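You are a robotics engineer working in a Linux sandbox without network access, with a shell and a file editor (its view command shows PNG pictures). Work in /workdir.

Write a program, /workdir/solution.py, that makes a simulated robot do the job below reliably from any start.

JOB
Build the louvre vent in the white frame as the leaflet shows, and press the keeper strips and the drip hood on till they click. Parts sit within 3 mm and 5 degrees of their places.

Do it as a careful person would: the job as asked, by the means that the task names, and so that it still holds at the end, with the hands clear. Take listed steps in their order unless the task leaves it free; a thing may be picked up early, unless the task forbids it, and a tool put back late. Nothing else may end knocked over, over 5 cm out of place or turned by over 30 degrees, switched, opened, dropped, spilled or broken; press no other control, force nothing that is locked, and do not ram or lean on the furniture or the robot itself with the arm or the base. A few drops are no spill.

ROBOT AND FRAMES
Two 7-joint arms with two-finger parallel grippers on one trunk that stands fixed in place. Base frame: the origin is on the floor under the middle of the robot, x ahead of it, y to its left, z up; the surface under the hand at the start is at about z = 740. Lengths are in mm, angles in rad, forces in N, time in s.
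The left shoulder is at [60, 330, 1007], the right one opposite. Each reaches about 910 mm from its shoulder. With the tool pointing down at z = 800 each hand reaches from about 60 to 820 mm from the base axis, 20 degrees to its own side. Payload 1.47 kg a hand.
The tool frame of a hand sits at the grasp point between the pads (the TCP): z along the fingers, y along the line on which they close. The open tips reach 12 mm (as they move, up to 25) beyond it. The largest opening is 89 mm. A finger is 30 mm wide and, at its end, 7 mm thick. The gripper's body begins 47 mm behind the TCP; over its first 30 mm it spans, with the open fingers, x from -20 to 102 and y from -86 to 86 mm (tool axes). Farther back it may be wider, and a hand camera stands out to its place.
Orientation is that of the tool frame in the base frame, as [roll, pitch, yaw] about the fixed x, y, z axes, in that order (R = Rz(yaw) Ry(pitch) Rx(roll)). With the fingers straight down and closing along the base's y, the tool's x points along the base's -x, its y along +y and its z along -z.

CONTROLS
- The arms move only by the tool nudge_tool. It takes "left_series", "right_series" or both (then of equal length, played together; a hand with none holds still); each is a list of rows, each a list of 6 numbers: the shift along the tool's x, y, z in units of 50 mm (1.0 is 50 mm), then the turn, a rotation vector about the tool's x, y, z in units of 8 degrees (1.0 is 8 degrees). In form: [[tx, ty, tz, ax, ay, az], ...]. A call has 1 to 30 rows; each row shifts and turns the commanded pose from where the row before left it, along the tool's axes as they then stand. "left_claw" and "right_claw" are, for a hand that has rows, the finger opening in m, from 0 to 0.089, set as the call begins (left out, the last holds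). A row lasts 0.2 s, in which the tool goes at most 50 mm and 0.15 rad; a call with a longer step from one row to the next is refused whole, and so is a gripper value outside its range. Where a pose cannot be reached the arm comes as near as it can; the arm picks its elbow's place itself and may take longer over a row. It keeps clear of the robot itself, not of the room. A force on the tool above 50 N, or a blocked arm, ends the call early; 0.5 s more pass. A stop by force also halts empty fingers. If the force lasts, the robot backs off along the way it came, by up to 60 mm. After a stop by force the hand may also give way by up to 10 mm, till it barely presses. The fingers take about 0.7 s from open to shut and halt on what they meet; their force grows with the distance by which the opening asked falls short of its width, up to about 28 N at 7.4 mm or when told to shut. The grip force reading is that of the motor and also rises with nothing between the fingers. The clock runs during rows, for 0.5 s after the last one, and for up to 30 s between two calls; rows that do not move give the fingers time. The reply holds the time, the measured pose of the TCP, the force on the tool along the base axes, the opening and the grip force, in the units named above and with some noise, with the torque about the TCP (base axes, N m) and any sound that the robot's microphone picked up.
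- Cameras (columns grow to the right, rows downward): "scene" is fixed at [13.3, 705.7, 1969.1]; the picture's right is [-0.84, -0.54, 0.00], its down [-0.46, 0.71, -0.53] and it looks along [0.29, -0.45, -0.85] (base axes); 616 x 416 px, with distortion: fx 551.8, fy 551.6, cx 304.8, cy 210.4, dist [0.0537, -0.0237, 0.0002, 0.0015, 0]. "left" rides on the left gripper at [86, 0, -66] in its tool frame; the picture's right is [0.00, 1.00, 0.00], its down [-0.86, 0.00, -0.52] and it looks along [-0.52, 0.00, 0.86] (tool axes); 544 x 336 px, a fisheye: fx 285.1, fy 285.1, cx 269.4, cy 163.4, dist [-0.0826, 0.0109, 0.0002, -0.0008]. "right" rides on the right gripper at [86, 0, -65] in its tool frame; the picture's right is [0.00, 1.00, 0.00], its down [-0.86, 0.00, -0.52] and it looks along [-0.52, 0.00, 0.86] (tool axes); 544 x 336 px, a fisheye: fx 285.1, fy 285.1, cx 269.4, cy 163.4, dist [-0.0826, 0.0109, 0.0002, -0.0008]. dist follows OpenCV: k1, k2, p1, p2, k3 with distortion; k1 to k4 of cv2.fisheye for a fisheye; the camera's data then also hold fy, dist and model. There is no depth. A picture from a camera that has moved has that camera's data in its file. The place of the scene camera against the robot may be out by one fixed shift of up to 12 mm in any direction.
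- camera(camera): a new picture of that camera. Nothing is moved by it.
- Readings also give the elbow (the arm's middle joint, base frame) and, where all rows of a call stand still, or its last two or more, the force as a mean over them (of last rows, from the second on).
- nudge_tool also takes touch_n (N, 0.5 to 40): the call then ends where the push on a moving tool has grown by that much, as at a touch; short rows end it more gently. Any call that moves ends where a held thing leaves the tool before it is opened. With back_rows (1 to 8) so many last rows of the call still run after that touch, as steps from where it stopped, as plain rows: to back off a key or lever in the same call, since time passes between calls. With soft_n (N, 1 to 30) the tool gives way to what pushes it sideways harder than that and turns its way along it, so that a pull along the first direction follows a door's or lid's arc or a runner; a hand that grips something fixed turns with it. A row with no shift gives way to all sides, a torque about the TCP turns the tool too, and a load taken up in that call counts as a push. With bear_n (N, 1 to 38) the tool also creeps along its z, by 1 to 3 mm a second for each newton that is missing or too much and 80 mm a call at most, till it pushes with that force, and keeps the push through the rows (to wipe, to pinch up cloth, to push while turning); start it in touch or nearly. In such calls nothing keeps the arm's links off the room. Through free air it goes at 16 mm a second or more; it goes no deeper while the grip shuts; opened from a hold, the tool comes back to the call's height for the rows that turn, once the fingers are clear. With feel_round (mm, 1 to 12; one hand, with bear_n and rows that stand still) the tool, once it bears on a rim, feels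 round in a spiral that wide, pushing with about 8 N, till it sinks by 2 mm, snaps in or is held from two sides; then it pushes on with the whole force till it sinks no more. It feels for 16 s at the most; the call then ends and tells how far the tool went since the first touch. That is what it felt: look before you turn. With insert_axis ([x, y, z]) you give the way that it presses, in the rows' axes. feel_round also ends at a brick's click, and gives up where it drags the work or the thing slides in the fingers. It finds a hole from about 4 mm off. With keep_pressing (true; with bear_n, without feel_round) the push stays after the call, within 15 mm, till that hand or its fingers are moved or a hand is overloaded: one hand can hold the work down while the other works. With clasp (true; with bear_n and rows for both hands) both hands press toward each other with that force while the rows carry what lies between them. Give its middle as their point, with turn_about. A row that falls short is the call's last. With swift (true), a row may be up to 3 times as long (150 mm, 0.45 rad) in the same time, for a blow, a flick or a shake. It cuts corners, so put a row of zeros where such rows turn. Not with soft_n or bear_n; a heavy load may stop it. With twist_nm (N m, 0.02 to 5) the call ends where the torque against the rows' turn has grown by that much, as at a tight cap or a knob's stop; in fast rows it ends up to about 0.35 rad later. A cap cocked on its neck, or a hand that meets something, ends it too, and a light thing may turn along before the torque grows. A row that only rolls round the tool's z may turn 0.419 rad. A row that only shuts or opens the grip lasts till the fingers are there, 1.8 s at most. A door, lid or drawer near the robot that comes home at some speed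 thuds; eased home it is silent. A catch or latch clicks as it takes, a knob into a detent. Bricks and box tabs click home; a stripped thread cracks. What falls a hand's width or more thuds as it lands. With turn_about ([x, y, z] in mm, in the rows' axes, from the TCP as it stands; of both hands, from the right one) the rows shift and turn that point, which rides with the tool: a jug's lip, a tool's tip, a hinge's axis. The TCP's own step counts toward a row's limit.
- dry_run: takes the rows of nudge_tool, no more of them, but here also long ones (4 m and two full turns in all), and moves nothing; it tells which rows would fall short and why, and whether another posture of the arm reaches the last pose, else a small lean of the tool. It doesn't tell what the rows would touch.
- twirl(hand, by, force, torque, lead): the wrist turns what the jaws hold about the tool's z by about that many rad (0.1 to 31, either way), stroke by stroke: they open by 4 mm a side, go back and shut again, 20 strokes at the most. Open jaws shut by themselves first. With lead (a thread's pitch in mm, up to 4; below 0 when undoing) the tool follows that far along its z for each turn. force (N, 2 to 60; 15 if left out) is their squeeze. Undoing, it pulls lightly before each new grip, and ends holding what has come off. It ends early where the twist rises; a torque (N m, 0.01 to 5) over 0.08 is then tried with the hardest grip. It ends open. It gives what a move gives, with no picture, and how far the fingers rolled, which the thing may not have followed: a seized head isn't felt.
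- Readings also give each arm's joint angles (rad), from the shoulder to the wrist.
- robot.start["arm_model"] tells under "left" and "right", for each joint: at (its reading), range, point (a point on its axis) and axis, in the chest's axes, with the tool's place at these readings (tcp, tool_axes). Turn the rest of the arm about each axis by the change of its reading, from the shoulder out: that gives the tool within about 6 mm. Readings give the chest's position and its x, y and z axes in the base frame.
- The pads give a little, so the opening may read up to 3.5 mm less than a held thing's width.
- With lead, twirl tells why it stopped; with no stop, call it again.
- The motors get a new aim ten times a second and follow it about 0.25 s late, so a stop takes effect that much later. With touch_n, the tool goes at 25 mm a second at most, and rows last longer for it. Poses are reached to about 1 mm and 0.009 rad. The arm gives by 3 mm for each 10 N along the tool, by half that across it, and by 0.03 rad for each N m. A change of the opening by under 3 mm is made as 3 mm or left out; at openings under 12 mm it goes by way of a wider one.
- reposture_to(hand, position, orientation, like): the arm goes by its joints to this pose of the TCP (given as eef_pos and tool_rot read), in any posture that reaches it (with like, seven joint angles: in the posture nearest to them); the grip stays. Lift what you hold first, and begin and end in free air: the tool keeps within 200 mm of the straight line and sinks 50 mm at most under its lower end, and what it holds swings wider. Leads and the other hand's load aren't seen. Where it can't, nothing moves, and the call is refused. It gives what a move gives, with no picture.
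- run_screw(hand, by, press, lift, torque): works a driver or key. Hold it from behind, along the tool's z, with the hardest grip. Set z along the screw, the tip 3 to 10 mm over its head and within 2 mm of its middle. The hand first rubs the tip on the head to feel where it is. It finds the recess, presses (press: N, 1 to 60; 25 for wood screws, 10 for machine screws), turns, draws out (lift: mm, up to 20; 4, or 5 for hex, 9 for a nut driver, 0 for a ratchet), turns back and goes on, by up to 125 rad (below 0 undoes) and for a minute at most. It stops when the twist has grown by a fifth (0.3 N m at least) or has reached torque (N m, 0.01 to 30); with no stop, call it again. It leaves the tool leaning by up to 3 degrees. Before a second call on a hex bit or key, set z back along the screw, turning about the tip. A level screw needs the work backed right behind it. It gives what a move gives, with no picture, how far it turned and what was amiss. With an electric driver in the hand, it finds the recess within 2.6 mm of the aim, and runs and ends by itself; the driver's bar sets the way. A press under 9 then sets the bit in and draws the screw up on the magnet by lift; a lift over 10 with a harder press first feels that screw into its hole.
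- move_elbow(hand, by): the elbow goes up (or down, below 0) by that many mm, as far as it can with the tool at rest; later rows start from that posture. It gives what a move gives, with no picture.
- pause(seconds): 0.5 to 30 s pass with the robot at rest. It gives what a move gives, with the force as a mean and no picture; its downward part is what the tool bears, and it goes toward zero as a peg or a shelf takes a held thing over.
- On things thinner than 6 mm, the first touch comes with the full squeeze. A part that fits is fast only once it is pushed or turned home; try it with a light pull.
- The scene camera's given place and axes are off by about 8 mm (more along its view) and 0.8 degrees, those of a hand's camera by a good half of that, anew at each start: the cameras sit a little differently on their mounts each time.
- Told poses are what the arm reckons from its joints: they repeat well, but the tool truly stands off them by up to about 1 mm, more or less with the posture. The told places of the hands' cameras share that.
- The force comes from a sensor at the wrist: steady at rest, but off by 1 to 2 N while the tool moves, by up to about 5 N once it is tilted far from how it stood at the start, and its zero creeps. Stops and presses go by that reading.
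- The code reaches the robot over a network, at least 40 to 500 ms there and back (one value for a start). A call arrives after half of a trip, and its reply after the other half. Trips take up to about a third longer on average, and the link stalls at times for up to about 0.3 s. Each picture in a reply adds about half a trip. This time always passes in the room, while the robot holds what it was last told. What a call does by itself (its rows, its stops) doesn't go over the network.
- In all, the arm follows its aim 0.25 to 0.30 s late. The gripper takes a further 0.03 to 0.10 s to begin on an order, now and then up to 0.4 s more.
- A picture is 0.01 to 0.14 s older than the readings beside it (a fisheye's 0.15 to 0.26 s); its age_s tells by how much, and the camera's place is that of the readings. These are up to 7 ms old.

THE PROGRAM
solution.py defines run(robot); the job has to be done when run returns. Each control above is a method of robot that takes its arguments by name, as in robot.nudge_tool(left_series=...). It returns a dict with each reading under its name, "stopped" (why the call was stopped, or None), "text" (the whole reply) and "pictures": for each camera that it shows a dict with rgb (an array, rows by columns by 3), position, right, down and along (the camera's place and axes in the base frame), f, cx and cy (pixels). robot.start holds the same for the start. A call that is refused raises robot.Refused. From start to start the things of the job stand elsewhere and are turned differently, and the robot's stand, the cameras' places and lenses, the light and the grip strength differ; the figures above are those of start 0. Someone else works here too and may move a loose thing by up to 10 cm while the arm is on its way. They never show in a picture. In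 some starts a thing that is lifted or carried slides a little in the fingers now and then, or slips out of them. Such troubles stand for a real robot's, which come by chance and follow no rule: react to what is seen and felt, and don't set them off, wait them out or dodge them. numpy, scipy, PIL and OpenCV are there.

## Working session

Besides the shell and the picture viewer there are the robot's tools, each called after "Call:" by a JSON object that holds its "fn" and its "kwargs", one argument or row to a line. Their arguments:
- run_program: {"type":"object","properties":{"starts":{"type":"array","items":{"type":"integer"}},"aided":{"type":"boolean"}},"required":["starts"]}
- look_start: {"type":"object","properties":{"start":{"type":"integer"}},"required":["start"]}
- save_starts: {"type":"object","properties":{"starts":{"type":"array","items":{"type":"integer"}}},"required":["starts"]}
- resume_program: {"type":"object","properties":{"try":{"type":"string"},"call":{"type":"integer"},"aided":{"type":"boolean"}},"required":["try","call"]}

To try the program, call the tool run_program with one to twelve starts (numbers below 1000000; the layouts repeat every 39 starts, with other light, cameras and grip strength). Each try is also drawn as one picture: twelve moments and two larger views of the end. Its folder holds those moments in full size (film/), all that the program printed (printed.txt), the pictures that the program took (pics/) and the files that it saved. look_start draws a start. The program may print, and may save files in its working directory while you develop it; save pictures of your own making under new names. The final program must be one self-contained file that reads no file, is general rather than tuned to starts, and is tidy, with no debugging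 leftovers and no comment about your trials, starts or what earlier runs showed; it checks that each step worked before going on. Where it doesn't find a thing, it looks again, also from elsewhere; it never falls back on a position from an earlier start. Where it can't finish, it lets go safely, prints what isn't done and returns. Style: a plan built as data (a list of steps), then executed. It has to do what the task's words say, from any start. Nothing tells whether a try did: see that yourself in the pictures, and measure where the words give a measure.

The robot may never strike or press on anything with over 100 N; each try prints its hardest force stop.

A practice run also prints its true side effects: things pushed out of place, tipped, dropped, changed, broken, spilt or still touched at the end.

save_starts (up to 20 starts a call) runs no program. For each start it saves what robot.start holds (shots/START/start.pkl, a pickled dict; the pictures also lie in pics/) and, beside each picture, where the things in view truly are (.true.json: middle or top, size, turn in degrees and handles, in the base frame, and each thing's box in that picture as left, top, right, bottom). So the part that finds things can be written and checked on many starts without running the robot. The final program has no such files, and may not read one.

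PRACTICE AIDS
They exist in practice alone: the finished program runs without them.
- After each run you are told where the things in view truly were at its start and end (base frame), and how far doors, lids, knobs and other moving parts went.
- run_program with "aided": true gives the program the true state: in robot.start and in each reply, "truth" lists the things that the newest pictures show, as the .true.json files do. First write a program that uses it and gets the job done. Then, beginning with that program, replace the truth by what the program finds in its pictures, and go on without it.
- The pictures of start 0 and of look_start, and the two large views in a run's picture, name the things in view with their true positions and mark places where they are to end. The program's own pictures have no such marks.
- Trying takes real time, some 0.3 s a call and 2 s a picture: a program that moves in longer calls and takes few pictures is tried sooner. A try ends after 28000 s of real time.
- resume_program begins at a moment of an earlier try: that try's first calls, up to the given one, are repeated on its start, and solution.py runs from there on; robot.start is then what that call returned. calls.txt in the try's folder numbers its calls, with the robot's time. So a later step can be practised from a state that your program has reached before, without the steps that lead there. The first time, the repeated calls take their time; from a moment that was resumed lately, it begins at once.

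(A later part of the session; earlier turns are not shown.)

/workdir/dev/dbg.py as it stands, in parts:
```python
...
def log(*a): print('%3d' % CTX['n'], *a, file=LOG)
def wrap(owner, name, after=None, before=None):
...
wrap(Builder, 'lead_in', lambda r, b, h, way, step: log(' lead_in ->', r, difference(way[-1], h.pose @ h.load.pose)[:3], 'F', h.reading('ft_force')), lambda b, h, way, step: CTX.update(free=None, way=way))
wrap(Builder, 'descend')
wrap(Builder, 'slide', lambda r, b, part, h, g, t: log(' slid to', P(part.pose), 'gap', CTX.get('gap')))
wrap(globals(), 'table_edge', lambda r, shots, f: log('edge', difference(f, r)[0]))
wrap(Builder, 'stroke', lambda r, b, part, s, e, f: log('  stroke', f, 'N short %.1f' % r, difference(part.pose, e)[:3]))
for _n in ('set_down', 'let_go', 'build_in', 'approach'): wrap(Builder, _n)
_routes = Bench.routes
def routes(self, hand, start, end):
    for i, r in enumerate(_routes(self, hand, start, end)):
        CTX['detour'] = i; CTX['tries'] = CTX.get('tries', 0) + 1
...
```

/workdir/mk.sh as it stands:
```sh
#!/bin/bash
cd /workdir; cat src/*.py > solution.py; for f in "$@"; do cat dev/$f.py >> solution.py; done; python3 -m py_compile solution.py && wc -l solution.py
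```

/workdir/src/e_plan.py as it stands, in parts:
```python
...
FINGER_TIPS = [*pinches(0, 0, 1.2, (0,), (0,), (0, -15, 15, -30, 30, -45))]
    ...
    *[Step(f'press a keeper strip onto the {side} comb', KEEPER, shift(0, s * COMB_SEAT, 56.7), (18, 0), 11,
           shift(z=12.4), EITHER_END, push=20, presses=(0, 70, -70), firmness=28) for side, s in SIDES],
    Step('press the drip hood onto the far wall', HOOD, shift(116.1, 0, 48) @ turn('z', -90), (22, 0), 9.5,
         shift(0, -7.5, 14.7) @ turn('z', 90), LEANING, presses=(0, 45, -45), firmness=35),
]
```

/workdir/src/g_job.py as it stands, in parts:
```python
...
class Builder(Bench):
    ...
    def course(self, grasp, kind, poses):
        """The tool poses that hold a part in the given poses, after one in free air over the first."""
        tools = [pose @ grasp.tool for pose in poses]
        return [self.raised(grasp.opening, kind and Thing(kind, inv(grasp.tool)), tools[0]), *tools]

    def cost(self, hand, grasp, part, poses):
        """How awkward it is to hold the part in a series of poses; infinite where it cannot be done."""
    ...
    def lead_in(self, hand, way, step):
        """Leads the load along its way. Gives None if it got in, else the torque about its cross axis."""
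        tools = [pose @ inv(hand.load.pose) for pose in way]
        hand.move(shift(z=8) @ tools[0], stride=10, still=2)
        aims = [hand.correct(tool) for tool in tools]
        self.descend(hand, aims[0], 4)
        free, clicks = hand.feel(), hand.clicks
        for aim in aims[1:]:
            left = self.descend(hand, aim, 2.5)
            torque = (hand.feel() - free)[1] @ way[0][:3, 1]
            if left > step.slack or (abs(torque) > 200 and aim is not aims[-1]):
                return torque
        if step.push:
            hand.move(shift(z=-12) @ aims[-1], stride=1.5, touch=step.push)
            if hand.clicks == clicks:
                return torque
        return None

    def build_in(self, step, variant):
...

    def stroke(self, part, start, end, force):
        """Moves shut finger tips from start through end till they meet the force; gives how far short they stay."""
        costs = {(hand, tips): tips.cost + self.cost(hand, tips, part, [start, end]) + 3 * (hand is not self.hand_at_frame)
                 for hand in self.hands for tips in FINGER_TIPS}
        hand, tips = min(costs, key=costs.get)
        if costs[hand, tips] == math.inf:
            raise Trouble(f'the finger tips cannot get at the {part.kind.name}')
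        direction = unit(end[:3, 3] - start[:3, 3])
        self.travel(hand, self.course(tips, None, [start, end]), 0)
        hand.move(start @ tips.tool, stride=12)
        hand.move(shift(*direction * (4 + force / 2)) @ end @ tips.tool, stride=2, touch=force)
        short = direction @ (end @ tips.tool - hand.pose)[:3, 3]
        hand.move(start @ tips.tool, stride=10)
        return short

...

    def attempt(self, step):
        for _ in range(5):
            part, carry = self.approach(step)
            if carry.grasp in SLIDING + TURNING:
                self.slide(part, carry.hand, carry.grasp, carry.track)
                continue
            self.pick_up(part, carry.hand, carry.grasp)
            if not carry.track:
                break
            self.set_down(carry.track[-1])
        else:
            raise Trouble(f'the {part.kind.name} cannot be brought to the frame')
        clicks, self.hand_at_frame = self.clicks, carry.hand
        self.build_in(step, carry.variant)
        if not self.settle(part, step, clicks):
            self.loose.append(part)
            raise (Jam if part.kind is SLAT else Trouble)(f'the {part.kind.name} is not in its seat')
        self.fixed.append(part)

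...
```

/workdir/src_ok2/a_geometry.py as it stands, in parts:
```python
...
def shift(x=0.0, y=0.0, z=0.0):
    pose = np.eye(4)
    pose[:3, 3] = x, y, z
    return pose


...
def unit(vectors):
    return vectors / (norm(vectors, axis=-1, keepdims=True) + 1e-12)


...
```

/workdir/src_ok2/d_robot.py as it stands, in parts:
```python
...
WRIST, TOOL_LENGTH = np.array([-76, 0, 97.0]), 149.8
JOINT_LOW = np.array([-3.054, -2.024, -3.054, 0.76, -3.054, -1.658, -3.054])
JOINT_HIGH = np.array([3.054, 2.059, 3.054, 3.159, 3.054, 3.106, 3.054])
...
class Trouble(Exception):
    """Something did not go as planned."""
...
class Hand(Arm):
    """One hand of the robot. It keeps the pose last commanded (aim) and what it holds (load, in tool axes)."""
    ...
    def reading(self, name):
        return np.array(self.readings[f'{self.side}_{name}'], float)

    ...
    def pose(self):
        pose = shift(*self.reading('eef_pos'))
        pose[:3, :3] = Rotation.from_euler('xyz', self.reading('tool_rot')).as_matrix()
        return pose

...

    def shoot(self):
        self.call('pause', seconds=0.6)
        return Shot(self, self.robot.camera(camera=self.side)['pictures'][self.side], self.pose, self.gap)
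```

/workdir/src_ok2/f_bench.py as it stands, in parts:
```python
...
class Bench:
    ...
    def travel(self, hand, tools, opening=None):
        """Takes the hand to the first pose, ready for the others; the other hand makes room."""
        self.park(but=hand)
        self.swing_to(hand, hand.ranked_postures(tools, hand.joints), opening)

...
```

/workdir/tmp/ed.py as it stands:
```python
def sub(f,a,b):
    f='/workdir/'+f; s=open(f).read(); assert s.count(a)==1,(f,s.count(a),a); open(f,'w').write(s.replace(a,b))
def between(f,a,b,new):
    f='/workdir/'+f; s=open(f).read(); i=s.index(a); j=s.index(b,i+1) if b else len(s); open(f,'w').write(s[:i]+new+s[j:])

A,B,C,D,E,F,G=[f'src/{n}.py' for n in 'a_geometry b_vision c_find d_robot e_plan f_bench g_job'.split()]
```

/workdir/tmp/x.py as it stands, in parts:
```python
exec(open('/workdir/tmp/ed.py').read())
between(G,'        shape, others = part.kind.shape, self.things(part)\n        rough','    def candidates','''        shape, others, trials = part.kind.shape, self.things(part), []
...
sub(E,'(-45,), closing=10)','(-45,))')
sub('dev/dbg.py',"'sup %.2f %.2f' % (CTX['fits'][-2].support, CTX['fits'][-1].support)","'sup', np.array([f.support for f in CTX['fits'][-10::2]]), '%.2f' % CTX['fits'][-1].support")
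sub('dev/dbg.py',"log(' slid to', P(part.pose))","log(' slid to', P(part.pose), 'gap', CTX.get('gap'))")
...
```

```bash
cd /workdir && python3 - <<'E'
exec(open('/workdir/tmp/ed.py').read())
sub(D,"JOINT_LOW = np.array([-3.054, -2.024, -3.054, 0.76, -3.054, -1.658, -3.054])","JOINT_LOW = np.array([-3.054, -2.024, -3.054, 0.76, -3.054, -0.7, -3.054])  # short of folding the hand back")
sub(D,'''    def shoot(self):''','''    def bear(self, push, free):
        """Presses with a force, given in the base axes, till that is reached or something clicks, and eases off.

        The arm gives unevenly, so it is steered by how the force differs from its reading in free air.
        """
        start, clicks = self.aim, self.clicks
        for _ in range(14):
            missing = push + self.reading('ft_force') - free
            if self.clicks > clicks or missing @ unit(push) < 3:
                break
            self.move(shift(*np.clip(0.25 * missing, -6, 6)) @ self.aim, stride=3, still=1)
        self.move(start, stride=6)

    def shoot(self):''')
sub(G,'''        if step.push:
            hand.move(shift(z=-12) @ aims[-1], stride=1.5, touch=step.push)
            if hand.clicks == clicks:
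                return torque
        return None
''','''        if step.push:
            hand.bear(np.array([0, 0, -step.push]), free[0])
        return torque if step.push and hand.clicks == clicks and left > 2 else None
''')
between(G,'''    def stroke(self''','''    def attempt(self''','''    def stroke(self, part, start, end, push=0):
        """Moves shut finger tips from start through end till they touch, and pushes on with so many N.

        Gives how far short of the end they stay.
        """
        costs = {(hand, tips): tips.cost + self.cost(hand, tips, part, [start, end]) + 3 * (hand is not self.hand_at_frame)
                 for hand in self.hands for tips in FINGER_TIPS}
        hand, tips = min(costs, key=costs.get)
        if costs[hand, tips] == math.inf:
            raise Trouble(f'the finger tips cannot get at the {part.kind.name}')
        direction = unit(end[:3, 3] - start[:3, 3])
        self.travel(hand, self.course(tips, None, [start, end]), 0)
        hand.move(start @ tips.tool, stride=12, still=2)
        free = hand.reading('ft_force')
        if hand.move(shift(*direction * 10) @ end @ tips.tool, stride=2, touch=5) and push:
            hand.bear(direction * push, free)
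        short = direction @ (end @ tips.tool - hand.pose)[:3, 3]
        hand.move(start @ tips.tool, stride=10)
        return short

    def press(self, part, spot, push=0):
        """Presses on a spot of the part; gives how much higher than in its seat the part is there."""
        height = self.stroke(part, part.pose @ spot @ shift(z=22), part.pose @ spot, push)
        if height < -2.5:
            self.last_seen = part.pose[:3, 3]
            raise Trouble(f'the {part.kind.name} has been lost')
        return height

    def settle(self, part, step, clicks):
        """Presses the part home, if need be after sweeping a raised end off a wall; tells whether it is seated."""
        for _ in range(3):
            for along in step.presses:
                if self.clicks == clicks:
                    self.press(part, shift(along) @ step.top, step.firmness)
            height = self.press(part, step.top)
            if height < 2.5 and (not step.presses or self.clicks > clicks):
                return True
            for end in (1, -1) if step.sweep is not None else ():
                self.stroke(part, *[part.pose @ shift(end * along) @ step.sweep for along in (125, 95)])
        part.pose, part.merit = part.pose @ shift(z=height), 2.0
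        return False

''')
sub(E,"push=20, presses=(0, 70, -70), firmness=28)","push=22, presses=(0, 70, -70), firmness=32)")
sub(E,"firmness=35)","firmness=38)")
s=open('dev/dbg.py').read()
s=s.replace("lambda r, b, part, s, e, f: log('  stroke'","lambda r, b, part, s, e, f=0: log('  stroke'")
s=s.replace("wrap(Builder, 'descend')","""wrap(Builder, 'descend')
_move = Hand.move
def move(h, *a, **k):
    r = _move(h, *a, **k)
    if CTX['tag'] == 'bear': CTX['bear'].append(h.reading('ft_force').round().astype(int).tolist())
    return r
Hand.move = move
wrap(Hand, 'bear', lambda r, h, p, f: log('   bear', p, len(CTX['bear']), CTX['bear'][-4:]), lambda *a: CTX.update(bear=[]))""")
open('dev/dbg.py','w').write(s)
E
./mk.sh dbg; cat tmp/p1.py
```

```text
1496 solution.py
exec(open('/workdir/tmp/common.py').read().replace('[abc]_','[a-g]_'))
class R:
    start=pickle.load(open('/workdir/shots/0/start.pkl','rb'))
def G(g):
    z = g.tool[:3, 2]; return '(%d,%d|%d,%d)' % tuple(round(v) for v in (g.tool[0, 3], g.tool[2,3], math.degrees(math.asin(-z[0])), math.degrees(math.asin(-z[1]))))
def setup(s):
    b=Builder(R); F=truth(s,FRAME)[0]; b.frame=Thing(FRAME,F); b.fixed=[b.frame]; b.top=Thing(TABLE_TOP,F@shift(-199))
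    L=[t for t in lay[s] if t['name']=='leaflet']
    if L: b.fixed.append(Thing(LEAFLET,shift(*L[0]['centre'][:2],740)@turn('z',L[0]['yaw'])@shift(0,-96.5)))
    for k in (SCREEN,COMB,KEEPER,HOOD,SLAT): b.loose+=[Thing(k,p) for p in truth(s,k)]
    b.furniture+=[Thing(RACKS[p.kind],p.pose@shift(z=740-p.pose[2,3])) for p in b.loose if p.pose[2,3]>742]
    return b,F
#MAIN
KS=os.environ.get('K','ibwdl')
for s in (map(int,sys.argv[1:]) if len(sys.argv)>1 else range(39)):
    b,F=setup(s); out=[]; t=time.time()
    for st in PLAN:
        part=[p for p in b.loose if p.kind is st.kind][0]; o=st.kind.name[0]
        if st.kind.name[0] in KS or 'K' not in os.environ:
            try:
                for i in range(4):
                    c=b.plan_carry(part,st); o+=c.hand.side[0].upper()+G(c.grasp)
                    if not c.track: o+='' if c.variant[2,2]>0.9999 else 'LEAN%.0f'%math.degrees(math.acos(c.variant[2,2])); break
                    part.pose=c.track[-1]@turn('z',c.grasp.twist); o+='TW%d'%c.grasp.twist if c.grasp.twist else ''; o+=''.join('>%d,%d|%d'%(*(p-F)[:2,3],heading(p)) for p in c.track)+' '
            except Trouble as e: o+=' FAIL'
            if st.kind is not SLAT or 'FAIL' in o or '>' in o: out.append(o)
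        b.loose.remove(part); part.pose=F@st.seat; b.fixed.append(part)
    print(s,'%.0fs'%(time.time()-t),' '.join(out),flush=True)
```

```bash
cd /workdir && export OMP_NUM_THREADS=1 OPENBLAS_NUM_THREADS=1; (timeout 3000 python3 tmp/p1.py > tmp/p1.out 2>&1 &)
```

```text
(no output)
```

Call:
{"fn": "run_program", "kwargs": {
  "starts": [80,110,46,47,51,54,58,73,77,66,43,45]
}}

```text
start 80: the program ran to its end; ended at 787 s after 513 calls; force stops 0; side effects: none; picture: runs/040_start80/film.png
truly, at the start (base frame, mm): insect screen middle [458.0, -440.0, 748.0], turned -162.0 degrees; black slat comb middle [481.0, -226.0, 767.0], turned -90.0 degrees; black slat comb middle [360.0, -28.0, 763.0], turned -2.0 degrees; louvre slat middle [381.0, 205.0, 764.0], turned -90.0 degrees; louvre slat middle [411.0, 205.0, 764.0], turned -90.0 degrees; louvre slat middle [441.0, 205.0, 764.0], turned -90.0 degrees; louvre slat middle [471.0, 205.0, 764.0], turned -90.0 degrees; louvre slat middle [501.0, 205.0, 764.0], turned -90.0 degrees; louvre slat middle [531.0, 205.0, 764.0], turned -90.0 degrees; louvre slat middle [561.0, 205.0, 764.0], turned -90.0 degrees; white keeper strip middle [601.0, 220.0, 746.0], turned -2.0 degrees; white keeper strip middle [666.0, 262.0, 746.0], turned -10.0 degrees; drip hood middle [747.0, -404.0, 747.0], turned -26.0 degrees; label middle [529.0, 465.0, 815.0], turned -90.0 degrees; label feeder middle [567.0, 465.0, 777.0], turned -90.0 degrees
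truly, at the end (base frame, mm): insect screen middle [517.0, -65.0, 761.0], turned 90.0 degrees; black slat comb middle [466.0, -226.0, 767.0], turned -90.0 degrees; black slat comb middle [516.0, 24.0, 777.0], turned -90.0 degrees; louvre slat middle [381.0, 205.0, 764.0], turned -90.0 degrees; louvre slat middle [411.0, 205.0, 764.0], turned -90.0 degrees; louvre slat middle [441.0, 205.0, 764.0], turned -90.0 degrees; louvre slat middle [471.0, 205.0, 764.0], turned -90.0 degrees; louvre slat middle [501.0, 205.0, 764.0], turned -90.0 degrees; louvre slat middle [531.0, 205.0, 764.0], turned -90.0 degrees; louvre slat middle [561.0, 205.0, 764.0], turned -90.0 degrees; white keeper strip middle [601.0, 220.0, 746.0], turned -2.0 degrees; white keeper strip middle [666.0, 262.0, 746.0], turned -10.0 degrees; drip hood middle [747.0, -404.0, 747.0], turned -26.0 degrees; label middle [529.0, 465.0, 815.0], turned -90.0 degrees; mailer right front ear middle [386.0, 670.0, 741.0], turned to -0.0 degrees (shut 90.0, open 0.0); mailer right inner wall middle [471.0, 597.0, 741.0], turned to 0.0 degrees (shut 90.0, open 0.0)
truly, parts that move: mailer right front ear turns from 90 (shut) to 0 (open) degrees: -0 at the start, -0 to -0 on the way, -0 at the end; mailer right inner wall turns from 90 (shut) to 0 (open) degrees: 0 at the start, 0 to 0 on the way, 0 at the end
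Stopped: the comb does not go in. Not done: stand a comb along the right wall; slide slat 1 into its slots; slide slat 2 into its slots; slide slat 3 into its slots; slide slat 4 into its slots; slide slat 5 into its slots; slide slat 6 into its slots; start the last slat in its slots by the near wall and let it slide home; press a keeper strip onto the left comb; press a keeper strip onto the right comb; press the drip hood onto the far wall

start 110: the program ran to its end; ended at 896 s after 537 calls; force stops 0; side effects: none; picture: runs/040_start110/film.png
truly, at the start (base frame, mm): insect screen middle [593.0, -279.0, 748.0], turned 147.0 degrees; black slat comb middle [631.0, -26.0, 767.0], turned -90.0 degrees; black slat comb middle [631.0, -78.0, 767.0], turned -90.0 degrees; louvre slat middle [531.0, 405.0, 764.0], turned -90.0 degrees; louvre slat middle [561.0, 405.0, 764.0], turned -90.0 degrees; louvre slat middle [591.0, 405.0, 764.0], turned -90.0 degrees; louvre slat middle [621.0, 405.0, 764.0], turned -90.0 degrees; louvre slat middle [651.0, 405.0, 764.0], turned -90.0 degrees; louvre slat middle [681.0, 405.0, 764.0], turned -90.0 degrees; louvre slat middle [711.0, 405.0, 764.0], turned -90.0 degrees; white keeper strip middle [766.0, 430.0, 746.0], turned -4.0 degrees; white keeper strip middle [917.0, 471.0, 746.0], turned -84.0 degrees; drip hood middle [818.0, -29.0, 747.0], turned 75.0 degrees
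truly, at the end (base frame, mm): insect screen middle [667.0, 135.0, 761.0], turned 90.0 degrees; black slat comb middle [667.0, 46.0, 776.0], turned -90.0 degrees; black slat comb middle [667.0, 224.0, 776.0], turned -90.0 degrees; louvre slat middle [724.0, 136.0, 779.0], turned 90.0 degrees; louvre slat middle [670.0, 134.0, 779.0], turned -90.0 degrees; louvre slat middle [751.0, 135.0, 779.0], turned -90.0 degrees; louvre slat middle [621.0, 405.0, 764.0], turned -90.0 degrees; louvre slat middle [616.0, 135.0, 779.0], turned 90.0 degrees; louvre slat middle [697.0, 136.0, 779.0], turned 90.0 degrees; louvre slat middle [643.0, 135.0, 779.0], turned -90.0 degrees; white keeper strip middle [766.0, 430.0, 746.0], turned -4.0 degrees; white keeper strip middle [917.0, 471.0, 746.0], turned -84.0 degrees; drip hood middle [818.0, -29.0, 747.0], turned 75.0 degrees
truly, parts that move: mailer right inner wall turns from 90 (shut) to 0 (open) degrees: 0 at the start, 0 to 0 on the way, 0 at the end
Stopped: the slat is not in its seat. Not done: slide slat 6 into its slots; start the last slat in its slots by the near wall and let it slide home; press a keeper strip onto the left comb; press a keeper strip onto the right comb; press the drip hood onto the far wall

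start 46: the program ran to its end; ended at 269 s after 140 calls; force stops 0; side effects: none; picture: runs/040_start46/film.png
truly, at the start (base frame, mm): insect screen middle [677.0, -447.0, 748.0], turned 13.0 degrees; black slat comb middle [581.0, -176.0, 767.0], turned -90.0 degrees; black slat comb middle [581.0, -228.0, 767.0], turned -90.0 degrees; louvre slat middle [481.0, 255.0, 764.0], turned -90.0 degrees; louvre slat middle [511.0, 255.0, 764.0], turned -90.0 degrees; louvre slat middle [541.0, 255.0, 764.0], turned -90.0 degrees; louvre slat middle [571.0, 255.0, 764.0], turned -90.0 degrees; louvre slat middle [601.0, 255.0, 764.0], turned -90.0 degrees; louvre slat middle [631.0, 255.0, 764.0], turned -90.0 degrees; louvre slat middle [661.0, 255.0, 764.0], turned -90.0 degrees; white keeper strip middle [716.0, 249.0, 746.0], turned -5.0 degrees; white keeper strip middle [869.0, 326.0, 746.0], turned 118.0 degrees; drip hood middle [867.0, -238.0, 747.0], turned 179.0 degrees; label middle [629.0, 515.0, 815.0], turned -90.0 degrees
truly, at the end (base frame, mm): insect screen middle [740.0, -274.0, 780.0], turned 43.0 degrees; black slat comb middle [581.0, -176.0, 768.0], turned -90.0 degrees; black slat comb middle [581.0, -229.0, 767.0], turned -90.0 degrees; louvre slat middle [481.0, 255.0, 764.0], turned -90.0 degrees; louvre slat middle [511.0, 255.0, 764.0], turned -90.0 degrees; louvre slat middle [541.0, 255.0, 764.0], turned -90.0 degrees; louvre slat middle [571.0, 255.0, 764.0], turned -90.0 degrees; louvre slat middle [601.0, 255.0, 764.0], turned -90.0 degrees; louvre slat middle [631.0, 255.0, 764.0], turned -90.0 degrees; louvre slat middle [661.0, 255.0, 764.0], turned -90.0 degrees; white keeper strip middle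 [716.0, 249.0, 746.0], turned -5.0 degrees; white keeper strip middle [869.0, 326.0, 746.0], turned 118.0 degrees; drip hood middle [869.0, -231.0, 747.0], turned 175.0 degrees; mailer right front ear middle [487.0, 720.0, 741.0], turned to -0.0 degrees (shut 90.0, open 0.0); label middle [629.0, 515.0, 815.0], turned -90.0 degrees; mailer right inner wall middle [571.0, 647.0, 741.0], turned to 0.0 degrees (shut 90.0, open 0.0)
truly, parts that move: mailer right front ear turns from 90 (shut) to 0 (open) degrees: -0 at the start, -0 to -0 on the way, -0 at the end; mailer right inner wall turns from 90 (shut) to 0 (open) degrees: 0 at the start, 0 to 0 on the way, 0 at the end; mailer right wall top turns from 90 (shut) to 0 (open) degrees: 0 at the start, 0 to 0 on the way, 0 at the end
Stopped: the screen cannot be reached. Not done: lay the insect screen into the frame; stand a comb along the left wall; stand a comb along the right wall; slide slat 1 into its slots; slide slat 2 into its slots; slide slat 3 into its slots; slide slat 4 into its slots; slide slat 5 into its slots; slide slat 6 into its slots; start the last slat in its slots by the near wall and let it slide home; press a keeper strip onto the left comb; press a keeper strip onto the right comb; press the drip hood onto the far wall

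start 47: the program ran to its end; ended at 960 s after 531 calls; force stops 0; side effects: none; picture: runs/040_start47/film.png
truly, at the start (base frame, mm): insect screen middle [518.0, -367.0, 748.0], turned 85.0 degrees; black slat comb middle [481.0, -176.0, 767.0], turned -90.0 degrees; black slat comb middle [481.0, -228.0, 767.0], turned -90.0 degrees; louvre slat middle [381.0, 255.0, 764.0], turned -90.0 degrees; louvre slat middle [411.0, 255.0, 764.0], turned -90.0 degrees; louvre slat middle [441.0, 255.0, 764.0], turned -90.0 degrees; louvre slat middle [471.0, 255.0, 764.0], turned -90.0 degrees; louvre slat middle [501.0, 255.0, 764.0], turned -90.0 degrees; louvre slat middle [531.0, 255.0, 764.0], turned -90.0 degrees; louvre slat middle [561.0, 255.0, 764.0], turned -90.0 degrees; white keeper strip middle [619.0, 256.0, 746.0], turned 3.0 degrees; white keeper strip middle [690.0, 304.0, 746.0], turned -7.0 degrees; drip hood middle [781.0, -325.0, 747.0], turned -2.0 degrees; label middle [529.0, 515.0, 815.0], turned -90.0 degrees; label feeder middle [567.0, 515.0, 777.0], turned -90.0 degrees
truly, at the end (base frame, mm): insect screen middle [516.0, -14.0, 761.0], turned 90.0 degrees; black slat comb middle [516.0, 73.0, 776.0], turned -90.0 degrees; black slat comb middle [516.0, -104.0, 776.0], turned -90.0 degrees; louvre slat middle [519.0, -16.0, 779.0], turned 90.0 degrees; louvre slat middle [600.0, -15.0, 779.0], turned -90.0 degrees; louvre slat middle [573.0, -15.0, 779.0], turned 90.0 degrees; louvre slat middle [492.0, -16.0, 779.0], turned 90.0 degrees; louvre slat middle [546.0, -16.0, 779.0], turned 90.0 degrees; louvre slat middle [465.0, -16.0, 779.0], turned -90.0 degrees; louvre slat middle [438.0, -16.0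, 779.0], turned 90.0 degrees; white keeper strip middle [516.0, 73.0, 803.0], turned 90.0 degrees; white keeper strip middle [516.0, -104.0, 803.0], turned 90.0 degrees; drip hood middle [632.0, -15.0, 796.0], turned -90.0 degrees; label middle [529.0, 515.0, 815.0], turned -90.0 degrees; mailer right front ear middle [387.0, 720.0, 741.0], turned to -0.0 degrees (shut 90.0, open 0.0); mailer right inner wall middle [471.0, 647.0, 741.0], turned to 0.0 degrees (shut 90.0, open 0.0)
truly, parts that move: mailer right front ear turns from 90 (shut) to 0 (open) degrees: -0 at the start, -0 to -0 on the way, -0 at the end; mailer right inner wall turns from 90 (shut) to 0 (open) degrees: 0 at the start, 0 to 0 on the way, 0 at the end; mailer right wall top turns from 90 (shut) to 0 (open) degrees: 0 at the start, 0 to 0 on the way, 0 at the end
The louvre vent is built.

start 51: the program ran to its end; ended at 1445 s after 778 calls; force stops 1, the hardest at 50 N; side effects: none; picture: runs/040_start51/film.png
truly, at the start (base frame, mm): insect screen middle [533.0, -399.0, 748.0], turned 10.0 degrees; black slat comb middle [531.0, -126.0, 767.0], turned -90.0 degrees; black slat comb middle [531.0, -178.0, 767.0], turned -90.0 degrees; louvre slat middle [431.0, 305.0, 764.0], turned -90.0 degrees; louvre slat middle [461.0, 305.0, 764.0], turned -90.0 degrees; louvre slat middle [491.0, 305.0, 764.0], turned -90.0 degrees; louvre slat middle [521.0, 305.0, 764.0], turned -90.0 degrees; louvre slat middle [551.0, 305.0, 764.0], turned -90.0 degrees; louvre slat middle [581.0, 305.0, 764.0], turned -90.0 degrees; louvre slat middle [611.0, 305.0, 764.0], turned -90.0 degrees; white keeper strip middle [666.0, 327.0, 746.0], turned 3.0 degrees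; white keeper strip middle [792.0, 422.0, 746.0], turned 176.0 degrees; drip hood middle [746.0, -201.0, 747.0], turned -84.0 degrees
truly, at the end (base frame, mm): insect screen middle [566.0, 34.0, 761.0], turned 90.0 degrees; black slat comb middle [567.0, 123.0, 776.0], turned -90.0 degrees; black slat comb middle [565.0, -54.0, 776.0], turned -90.0 degrees; louvre slat middle [488.0, 34.0, 779.0], turned -90.0 degrees; louvre slat middle [542.0, 35.0, 779.0], turned -90.0 degrees; louvre slat middle [569.0, 35.0, 779.0], turned -90.0 degrees; louvre slat middle [515.0, 34.0, 779.0], turned 90.0 degrees; louvre slat middle [650.0, 34.0, 779.0], turned 90.0 degrees; louvre slat middle [623.0, 35.0, 779.0], turned 90.0 degrees; louvre slat middle [596.0, 35.0, 779.0], turned 90.0 degrees; white keeper strip middle [567.0, 123.0, 803.0], turned 90.0 degrees; white keeper strip middle [565.0, -53.0, 803.0], turned 90.0 degrees; drip hood middle [682.0, 35.0, 796.0], turned -90.0 degrees; label middle [579.0, 565.0, 815.0], turned -90.0 degrees; mailer right front ear middle [437.0, 770.0, 741.0], turned to -0.0 degrees (shut 90.0, open 0.0); mailer right inner wall middle [521.0, 697.0, 741.0], turned to 0.0 degrees (shut 90.0, open 0.0)
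truly, parts that move: mailer right front ear turns from 90 (shut) to 0 (open) degrees: -0 at the start, -0 to -0 on the way, -0 at the end; mailer right inner wall turns from 90 (shut) to 0 (open) degrees: 0 at the start, 0 to 0 on the way, 0 at the end
The louvre vent is built.

start 54: the program ran to its end; ended at 908 s after 504 calls; force stops 0; side effects: none; picture: runs/040_start54/film.png
truly, at the start (base frame, mm): insect screen middle [484.0, -300.0, 748.0], turned 55.0 degrees; black slat comb middle [481.0, -76.0, 767.0], turned -90.0 degrees; black slat comb middle [714.0, -83.0, 763.0], turned -92.0 degrees; louvre slat middle [381.0, 355.0, 764.0], turned -90.0 degrees; louvre slat middle [411.0, 355.0, 764.0], turned -90.0 degrees; louvre slat middle [441.0, 355.0, 764.0], turned -90.0 degrees; louvre slat middle [471.0, 355.0, 764.0], turned -90.0 degrees; louvre slat middle [501.0, 355.0, 764.0], turned -90.0 degrees; louvre slat middle [531.0, 355.0, 764.0], turned -90.0 degrees; louvre slat middle [561.0, 355.0, 764.0], turned -90.0 degrees; white keeper strip middle [643.0, 384.0, 746.0], turned 12.0 degrees; white keeper strip middle [710.0, 178.0, 746.0], turned 176.0 degrees; drip hood middle [864.0, -186.0, 747.0], turned 159.0 degrees; label middle [529.0, 615.0, 815.0], turned -90.0 degrees
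truly, at the end (base frame, mm): insect screen middle [516.0, 85.0, 761.0], turned 90.0 degrees; black slat comb middle [515.0, 173.0, 776.0], turned -90.0 degrees; black slat comb middle [516.0, -3.0, 776.0], turned -90.0 degrees; louvre slat middle [492.0, 85.0, 779.0], turned -90.0 degrees; louvre slat middle [600.0, 86.0, 779.0], turned -90.0 degrees; louvre slat middle [573.0, 85.0, 779.0], turned -90.0 degrees; louvre slat middle [546.0, 84.0, 779.0], turned 90.0 degrees; louvre slat middle [519.0, 84.0, 779.0], turned 90.0 degrees; louvre slat middle [465.0, 86.0, 779.0], turned 90.0 degrees; louvre slat middle [438.0, 84.0, 779.0], turned 90.0 degrees; white keeper strip middle [515.0, 173.0, 803.0], turned -90.0 degrees; white keeper strip middle [516.0, -3.0, 803.0], turned 90.0 degrees; drip hood middle [632.0, 85.0, 796.0], turned -90.0 degrees; label middle [529.0, 615.0, 815.0], turned -90.0 degrees; label feeder middle [567.0, 615.0, 777.0], turned -90.0 degrees; mailer right inner wall middle [471.0, 747.0, 741.0], turned to 0.0 degrees (shut 90.0, open 0.0)
truly, parts that move: mailer right inner wall turns from 90 (shut) to 0 (open) degrees: 0 at the start, 0 to 0 on the way, 0 at the end
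The louvre vent is built.

start 58: the program ran to its end; ended at 1015 s after 607 calls; force stops 0; side effects: none; picture: runs/040_start58/film.png
truly, at the start (base frame, mm): insect screen middle [552.0, -389.0, 748.0], turned -151.0 degrees; black slat comb middle [581.0, -126.0, 767.0], turned -90.0 degrees; black slat comb middle [581.0, -178.0, 767.0], turned -90.0 degrees; louvre slat middle [481.0, 305.0, 764.0], turned -90.0 degrees; louvre slat middle [511.0, 305.0, 764.0], turned -90.0 degrees; louvre slat middle [541.0, 305.0, 764.0], turned -90.0 degrees; louvre slat middle [571.0, 305.0, 764.0], turned -90.0 degrees; louvre slat middle [601.0, 305.0, 764.0], turned -90.0 degrees; louvre slat middle [631.0, 305.0, 764.0], turned -90.0 degrees; louvre slat middle [661.0, 305.0, 764.0], turned -90.0 degrees; white keeper strip middle [706.0, 286.0, 746.0], turned 0.0 degrees; white keeper strip middle [798.0, 307.0, 746.0], turned -180.0 degrees; drip hood middle [852.0, -291.0, 747.0], turned -157.0 degrees
truly, at the end (base frame, mm): insect screen middle [615.0, 35.0, 761.0], turned -90.0 degrees; black slat comb middle [616.0, -54.0, 776.0], turned -90.0 degrees; black slat comb middle [617.0, 123.0, 776.0], turned -90.0 degrees; louvre slat middle [620.0, 35.0, 779.0], turned -90.0 degrees; louvre slat middle [674.0, 35.0, 779.0], turned -90.0 degrees; louvre slat middle [701.0, 34.0, 779.0], turned 90.0 degrees; louvre slat middle [539.0, 34.0, 779.0], turned 90.0 degrees; louvre slat middle [593.0, 36.0, 779.0], turned 90.0 degrees; louvre slat middle [647.0, 34.0, 779.0], turned 90.0 degrees; louvre slat middle [566.0, 34.0, 779.0], turned 90.0 degrees; white keeper strip middle [616.0, -54.0, 803.0], turned -90.0 degrees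; white keeper strip middle [617.0, 123.0, 803.0], turned 90.0 degrees; drip hood middle [732.0, 35.0, 796.0], turned -90.0 degrees; label middle [629.0, 565.0, 815.0], turned -90.0 degrees; mailer right front ear middle [487.0, 770.0, 741.0], turned to -0.0 degrees (shut 90.0, open 0.0)
truly, parts that move: mailer right front ear turns from 90 (shut) to 0 (open) degrees: -0 at the start, -0 to -0 on the way, -0 at the end; mailer right inner wall turns from 90 (shut) to 0 (open) degrees: 0 at the start, 0 to 0 on the way, 0 at the end
The louvre vent is built.

start 73: the program ran to its end; ended at 1040 s after 553 calls; force stops 0; side effects: none; picture: runs/040_start73/film.png
truly, at the start (base frame, mm): insect screen middle [520.0, -470.0, 748.0], turned 1.0 degrees; black slat comb middle [581.0, -226.0, 767.0], turned -90.0 degrees; black slat comb middle [581.0, -278.0, 767.0], turned -90.0 degrees; louvre slat middle [481.0, 205.0, 764.0], turned -90.0 degrees; louvre slat middle [511.0, 205.0, 764.0], turned -90.0 degrees; louvre slat middle [541.0, 205.0, 764.0], turned -90.0 degrees; louvre slat middle [571.0, 205.0, 764.0], turned -90.0 degrees; louvre slat middle [601.0, 205.0, 764.0], turned -90.0 degrees; louvre slat middle [631.0, 205.0, 764.0], turned -90.0 degrees; louvre slat middle [661.0, 205.0, 764.0], turned -90.0 degrees; white keeper strip middle [710.0, 230.0, 746.0], turned -4.0 degrees; white keeper strip middle [886.0, 193.0, 746.0], turned -71.0 degrees; drip hood middle [733.0, -370.0, 747.0], turned -6.0 degrees; label middle [629.0, 465.0, 815.0], turned -90.0 degrees
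truly, at the end (base frame, mm): insect screen middle [617.0, -65.0, 761.0], turned -90.0 degrees; black slat comb middle [617.0, 23.0, 776.0], turned -90.0 degrees; black slat comb middle [617.0, -154.0, 776.0], turned -90.0 degrees; louvre slat middle [701.0, -66.0, 779.0], turned -90.0 degrees; louvre slat middle [593.0, -66.0, 779.0], turned 90.0 degrees; louvre slat middle [647.0, -66.0, 779.0], turned -90.0 degrees; louvre slat middle [620.0, -66.0, 779.0], turned -90.0 degrees; louvre slat middle [674.0, -66.0, 779.0], turned -90.0 degrees; louvre slat middle [566.0, -66.0, 779.0], turned -90.0 degrees; louvre slat middle [539.0, -65.0, 779.0], turned 90.0 degrees; white keeper strip middle [617.0, 23.0, 803.0], turned 90.0 degrees; white keeper strip middle [617.0, -154.0, 803.0], turned -90.0 degrees; drip hood middle [732.0, -65.0, 796.0], turned -90.0 degrees; mailer right front ear middle [487.0, 670.0, 741.0], turned to -0.0 degrees (shut 90.0, open 0.0); mailer right inner wall middle [571.0, 597.0, 741.0], turned to 0.0 degrees (shut 90.0, open 0.0); mailer right outer wall middle [571.0, 662.0, 741.0], turned to 0.0 degrees (shut 90.0, open 0.0)
truly, parts that move: mailer right front ear turns from 90 (shut) to 0 (open) degrees: -0 at the start, -0 to -0 on the way, -0 at the end; mailer right inner wall turns from 90 (shut) to 0 (open) degrees: 0 at the start, 0 to 0 on the way, 0 at the end; mailer right wall top turns from 90 (shut) to 0 (open) degrees: 0 at the start, 0 to 0 on the way, 0 at the end; mailer right outer wall turns from 90 (shut) to 0 (open) degrees: 0 at the start, 0 to 0 on the way, 0 at the end
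The louvre vent is built.

start 77: the program ran to its end; ended at 1825 s after 923 calls; force stops 0; side effects: none; picture: runs/040_start77/film.png
truly, at the start (base frame, mm): insect screen middle [590.0, -326.0, 748.0], turned -175.0 degrees; black slat comb middle [631.0, -126.0, 767.0], turned -90.0 degrees; black slat comb middle [631.0, -178.0, 767.0], turned -90.0 degrees; louvre slat middle [531.0, 305.0, 764.0], turned -90.0 degrees; louvre slat middle [561.0, 305.0, 764.0], turned -90.0 degrees; louvre slat middle [591.0, 305.0, 764.0], turned -90.0 degrees; louvre slat middle [621.0, 305.0, 764.0], turned -90.0 degrees; louvre slat middle [651.0, 305.0, 764.0], turned -90.0 degrees; louvre slat middle [681.0, 305.0, 764.0], turned -90.0 degrees; louvre slat middle [711.0, 305.0, 764.0], turned -90.0 degrees; white keeper strip middle [766.0, 370.0, 746.0], turned -171.0 degrees; white keeper strip middle [891.0, 238.0, 746.0], turned 17.0 degrees; drip hood middle [738.0, -293.0, 747.0], turned 92.0 degrees
truly, at the end (base frame, mm): insect screen middle [667.0, 35.0, 761.0], turned 90.0 degrees; black slat comb middle [666.0, 123.0, 776.0], turned -90.0 degrees; black slat comb middle [666.0, -54.0, 776.0], turned -90.0 degrees; louvre slat middle [723.0, 35.0, 779.0], turned -90.0 degrees; louvre slat middle [615.0, 35.0, 779.0], turned 90.0 degrees; louvre slat middle [750.0, 34.0, 779.0], turned 90.0 degrees; louvre slat middle [696.0, 35.0, 779.0], turned 90.0 degrees; louvre slat middle [669.0, 34.0, 779.0], turned 90.0 degrees; louvre slat middle [642.0, 35.0, 779.0], turned 90.0 degrees; louvre slat middle [588.0, 34.0, 779.0], turned -90.0 degrees; white keeper strip middle [666.0, -54.0, 803.0], turned -90.0 degrees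; white keeper strip middle [666.0, 123.0, 803.0], turned 90.0 degrees; drip hood middle [754.0, -315.0, 747.0], turned 44.0 degrees
truly, parts that move: mailer right inner wall turns from 90 (shut) to 0 (open) degrees: 0 at the start, 0 to 0 on the way, 0 at the end
Stopped: the drip hood cannot be brought to the frame. Not done: press the drip hood onto the far wall

start 66: the program ran to its end; ended at 1128 s after 608 calls; force stops 0; side effects: none; picture: runs/040_start66/film.png
truly, at the start (base frame, mm): insect screen middle [514.0, -388.0, 748.0], turned 125.0 degrees; black slat comb middle [531.0, -126.0, 767.0], turned -90.0 degrees; black slat comb middle [531.0, -178.0, 767.0], turned -90.0 degrees; louvre slat middle [431.0, 305.0, 764.0], turned -90.0 degrees; louvre slat middle [461.0, 305.0, 764.0], turned -90.0 degrees; louvre slat middle [491.0, 305.0, 764.0], turned -90.0 degrees; louvre slat middle [521.0, 305.0, 764.0], turned -90.0 degrees; louvre slat middle [551.0, 305.0, 764.0], turned -90.0 degrees; louvre slat middle [581.0, 305.0, 764.0], turned -90.0 degrees; louvre slat middle [611.0, 305.0, 764.0], turned -90.0 degrees; white keeper strip middle [665.0, 322.0, 746.0], turned -3.0 degrees; white keeper strip middle [818.0, 394.0, 746.0], turned -13.0 degrees; drip hood middle [782.0, -321.0, 747.0], turned -13.0 degrees
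truly, at the end (base frame, mm): insect screen middle [566.0, 35.0, 761.0], turned -90.0 degrees; black slat comb middle [566.0, 124.0, 776.0], turned -90.0 degrees; black slat comb middle [567.0, -54.0, 776.0], turned -90.0 degrees; louvre slat middle [488.0, 35.0, 779.0], turned 90.0 degrees; louvre slat middle [542.0, 35.0, 779.0], turned -90.0 degrees; louvre slat middle [650.0, 36.0, 779.0], turned -90.0 degrees; louvre slat middle [596.0, 35.0, 779.0], turned -90.0 degrees; louvre slat middle [569.0, 36.0, 779.0], turned -90.0 degrees; louvre slat middle [623.0, 35.0, 779.0], turned -90.0 degrees; louvre slat middle [515.0, 35.0, 779.0], turned -90.0 degrees; white keeper strip middle [566.0, 124.0, 804.0], turned -90.0 degrees; white keeper strip middle [567.0, -54.0, 803.0], turned -90.0 degrees; drip hood middle [682.0, 35.0, 796.0], turned -90.0 degrees; mailer right front ear middle [437.0, 770.0, 741.0], turned to -0.0 degrees (shut 90.0, open 0.0); mailer right inner wall middle [521.0, 697.0, 741.0], turned to 0.0 degrees (shut 90.0, open 0.0); label feeder middle [617.0, 565.0, 777.0], turned -90.0 degrees
truly, parts that move: mailer right front ear turns from 90 (shut) to 0 (open) degrees: -0 at the start, -0 to -0 on the way, -0 at the end; mailer right inner wall turns from 90 (shut) to 0 (open) degrees: 0 at the start, 0 to 0 on the way, 0 at the end; mailer right lid wing turns from 90 (shut) to 0 (open) degrees: 0 at the start, 0 to 0 on the way, 0 at the end
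The louvre vent is built.

start 43: the program ran to its end; ended at 803 s after 398 calls; force stops 0; side effects: none; picture: runs/040_start43/film.png
truly, at the start (base frame, mm): insect screen middle [453.0, -289.0, 748.0], turned -91.0 degrees; black slat comb middle [481.0, -126.0, 767.0], turned -90.0 degrees; black slat comb middle [344.0, 114.0, 763.0], turned -179.0 degrees; louvre slat middle [381.0, 305.0, 764.0], turned -90.0 degrees; louvre slat middle [411.0, 305.0, 764.0], turned -90.0 degrees; louvre slat middle [441.0, 305.0, 764.0], turned -90.0 degrees; louvre slat middle [471.0, 305.0, 764.0], turned -90.0 degrees; louvre slat middle [501.0, 305.0, 764.0], turned -90.0 degrees; louvre slat middle [531.0, 305.0, 764.0], turned -90.0 degrees; louvre slat middle [561.0, 305.0, 764.0], turned -90.0 degrees; white keeper strip middle [615.0, 315.0, 746.0], turned 4.0 degrees; white keeper strip middle [821.0, 305.0, 746.0], turned -144.0 degrees; drip hood middle [645.0, -194.0, 747.0], turned -91.0 degrees
truly, at the end (base frame, mm): insect screen middle [515.0, 36.0, 761.0], turned 90.0 degrees; black slat comb middle [527.0, 121.0, 800.0], turned -91.0 degrees; black slat comb middle [508.0, 124.0, 844.0], turned -93.0 degrees; louvre slat middle [381.0, 305.0, 764.0], turned -90.0 degrees; louvre slat middle [411.0, 305.0, 764.0], turned -90.0 degrees; louvre slat middle [441.0, 305.0, 764.0], turned -90.0 degrees; louvre slat middle [531.0, 305.0, 764.0], turned -90.0 degrees; louvre slat middle [561.0, 305.0, 764.0], turned -90.0 degrees; white keeper strip middle [615.0, 315.0, 746.0], turned 4.0 degrees; white keeper strip middle [821.0, 305.0, 746.0], turned -144.0 degrees; drip hood middle [645.0, -194.0, 747.0], turned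 -91.0 degrees; label middle [529.0, 565.0, 815.0], turned -90.0 degrees; mailer right inner wall middle [471.0, 697.0, 741.0], turned to 0.0 degrees (shut 90.0, open 0.0); label feeder middle [567.0, 565.0, 777.0], turned -90.0 degrees; mailer right front ear middle [387.0, 770.0, 741.0], turned to -0.0 degrees (shut 90.0, open 0.0); mailer right outer wall middle [471.0, 762.0, 741.0], turned to 0.0 degrees (shut 90.0, open 0.0)
truly, parts that move: mailer right inner wall turns from 90 (shut) to 0 (open) degrees: 0 at the start, 0 to 0 on the way, 0 at the end; mailer right front ear turns from 90 (shut) to 0 (open) degrees: -0 at the start, -0 to -0 on the way, -0 at the end; mailer right outer wall turns from 90 (shut) to 0 (open) degrees: 0 at the start, 0 to 0 on the way, 0 at the end
Stopped: the comb cannot be reached. Not done: stand a comb along the left wall; stand a comb along the right wall; slide slat 1 into its slots; slide slat 2 into its slots; slide slat 3 into its slots; slide slat 4 into its slots; slide slat 5 into its slots; slide slat 6 into its slots; start the last slat in its slots by the near wall and let it slide home; press a keeper strip onto the left comb; press a keeper strip onto the right comb; press the drip hood onto the far wall

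start 45: the program ran to its end; ended at 986 s after 531 calls; force stops 0; side effects: none; picture: runs/040_start45/film.png
truly, at the start (base frame, mm): insect screen middle [439.0, -287.0, 748.0], turned 32.0 degrees; black slat comb middle [526.0, -51.0, 763.0], turned 93.0 degrees; black slat comb middle [481.0, -128.0, 767.0], turned -90.0 degrees; louvre slat middle [381.0, 355.0, 764.0], turned -90.0 degrees; louvre slat middle [411.0, 355.0, 764.0], turned -90.0 degrees; louvre slat middle [441.0, 355.0, 764.0], turned -90.0 degrees; louvre slat middle [471.0, 355.0, 764.0], turned -90.0 degrees; louvre slat middle [501.0, 355.0, 764.0], turned -90.0 degrees; louvre slat middle [531.0, 355.0, 764.0], turned -90.0 degrees; louvre slat middle [561.0, 355.0, 764.0], turned -90.0 degrees; white keeper strip middle [614.0, 413.0, 746.0], turned 4.0 degrees; white keeper strip middle [767.0, 414.0, 746.0], turned -165.0 degrees; drip hood middle [714.0, -279.0, 747.0], turned 141.0 degrees; leaflet middle [841.0, 23.0, 873.0], turned -104.0 degrees
truly, at the end (base frame, mm): insect screen middle [516.0, 85.0, 761.0], turned -90.0 degrees; black slat comb middle [516.0, -3.0, 776.0], turned -90.0 degrees; black slat comb middle [516.0, 173.0, 776.0], turned -90.0 degrees; louvre slat middle [573.0, 84.0, 779.0], turned -90.0 degrees; louvre slat middle [600.0, 84.0, 779.0], turned -90.0 degrees; louvre slat middle [546.0, 84.0, 779.0], turned -90.0 degrees; louvre slat middle [492.0, 84.0, 779.0], turned 90.0 degrees; louvre slat middle [519.0, 84.0, 779.0], turned 90.0 degrees; louvre slat middle [465.0, 85.0, 779.0], turned 90.0 degrees; louvre slat middle [438.0, 86.0, 779.0], turned 90.0 degrees; white keeper strip middle [516.0, -3.0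, 803.0], turned -90.0 degrees; white keeper strip middle [516.0, 173.0, 803.0], turned 90.0 degrees; drip hood middle [632.0, 85.0, 796.0], turned -90.0 degrees; label middle [529.0, 615.0, 815.0], turned -90.0 degrees; label feeder middle [567.0, 615.0, 777.0], turned -90.0 degrees; mailer right inner wall middle [471.0, 747.0, 741.0], turned to 0.0 degrees (shut 90.0, open 0.0)
truly, parts that move: mailer right inner wall turns from 90 (shut) to 0 (open) degrees: 0 at the start, 0 to 0 on the way, 0 at the end; mailer right back ear turns from 90 (shut) to 0 (open) degrees: 0 at the start, 0 to 0 on the way, 0 at the end
The louvre vent is built.
```

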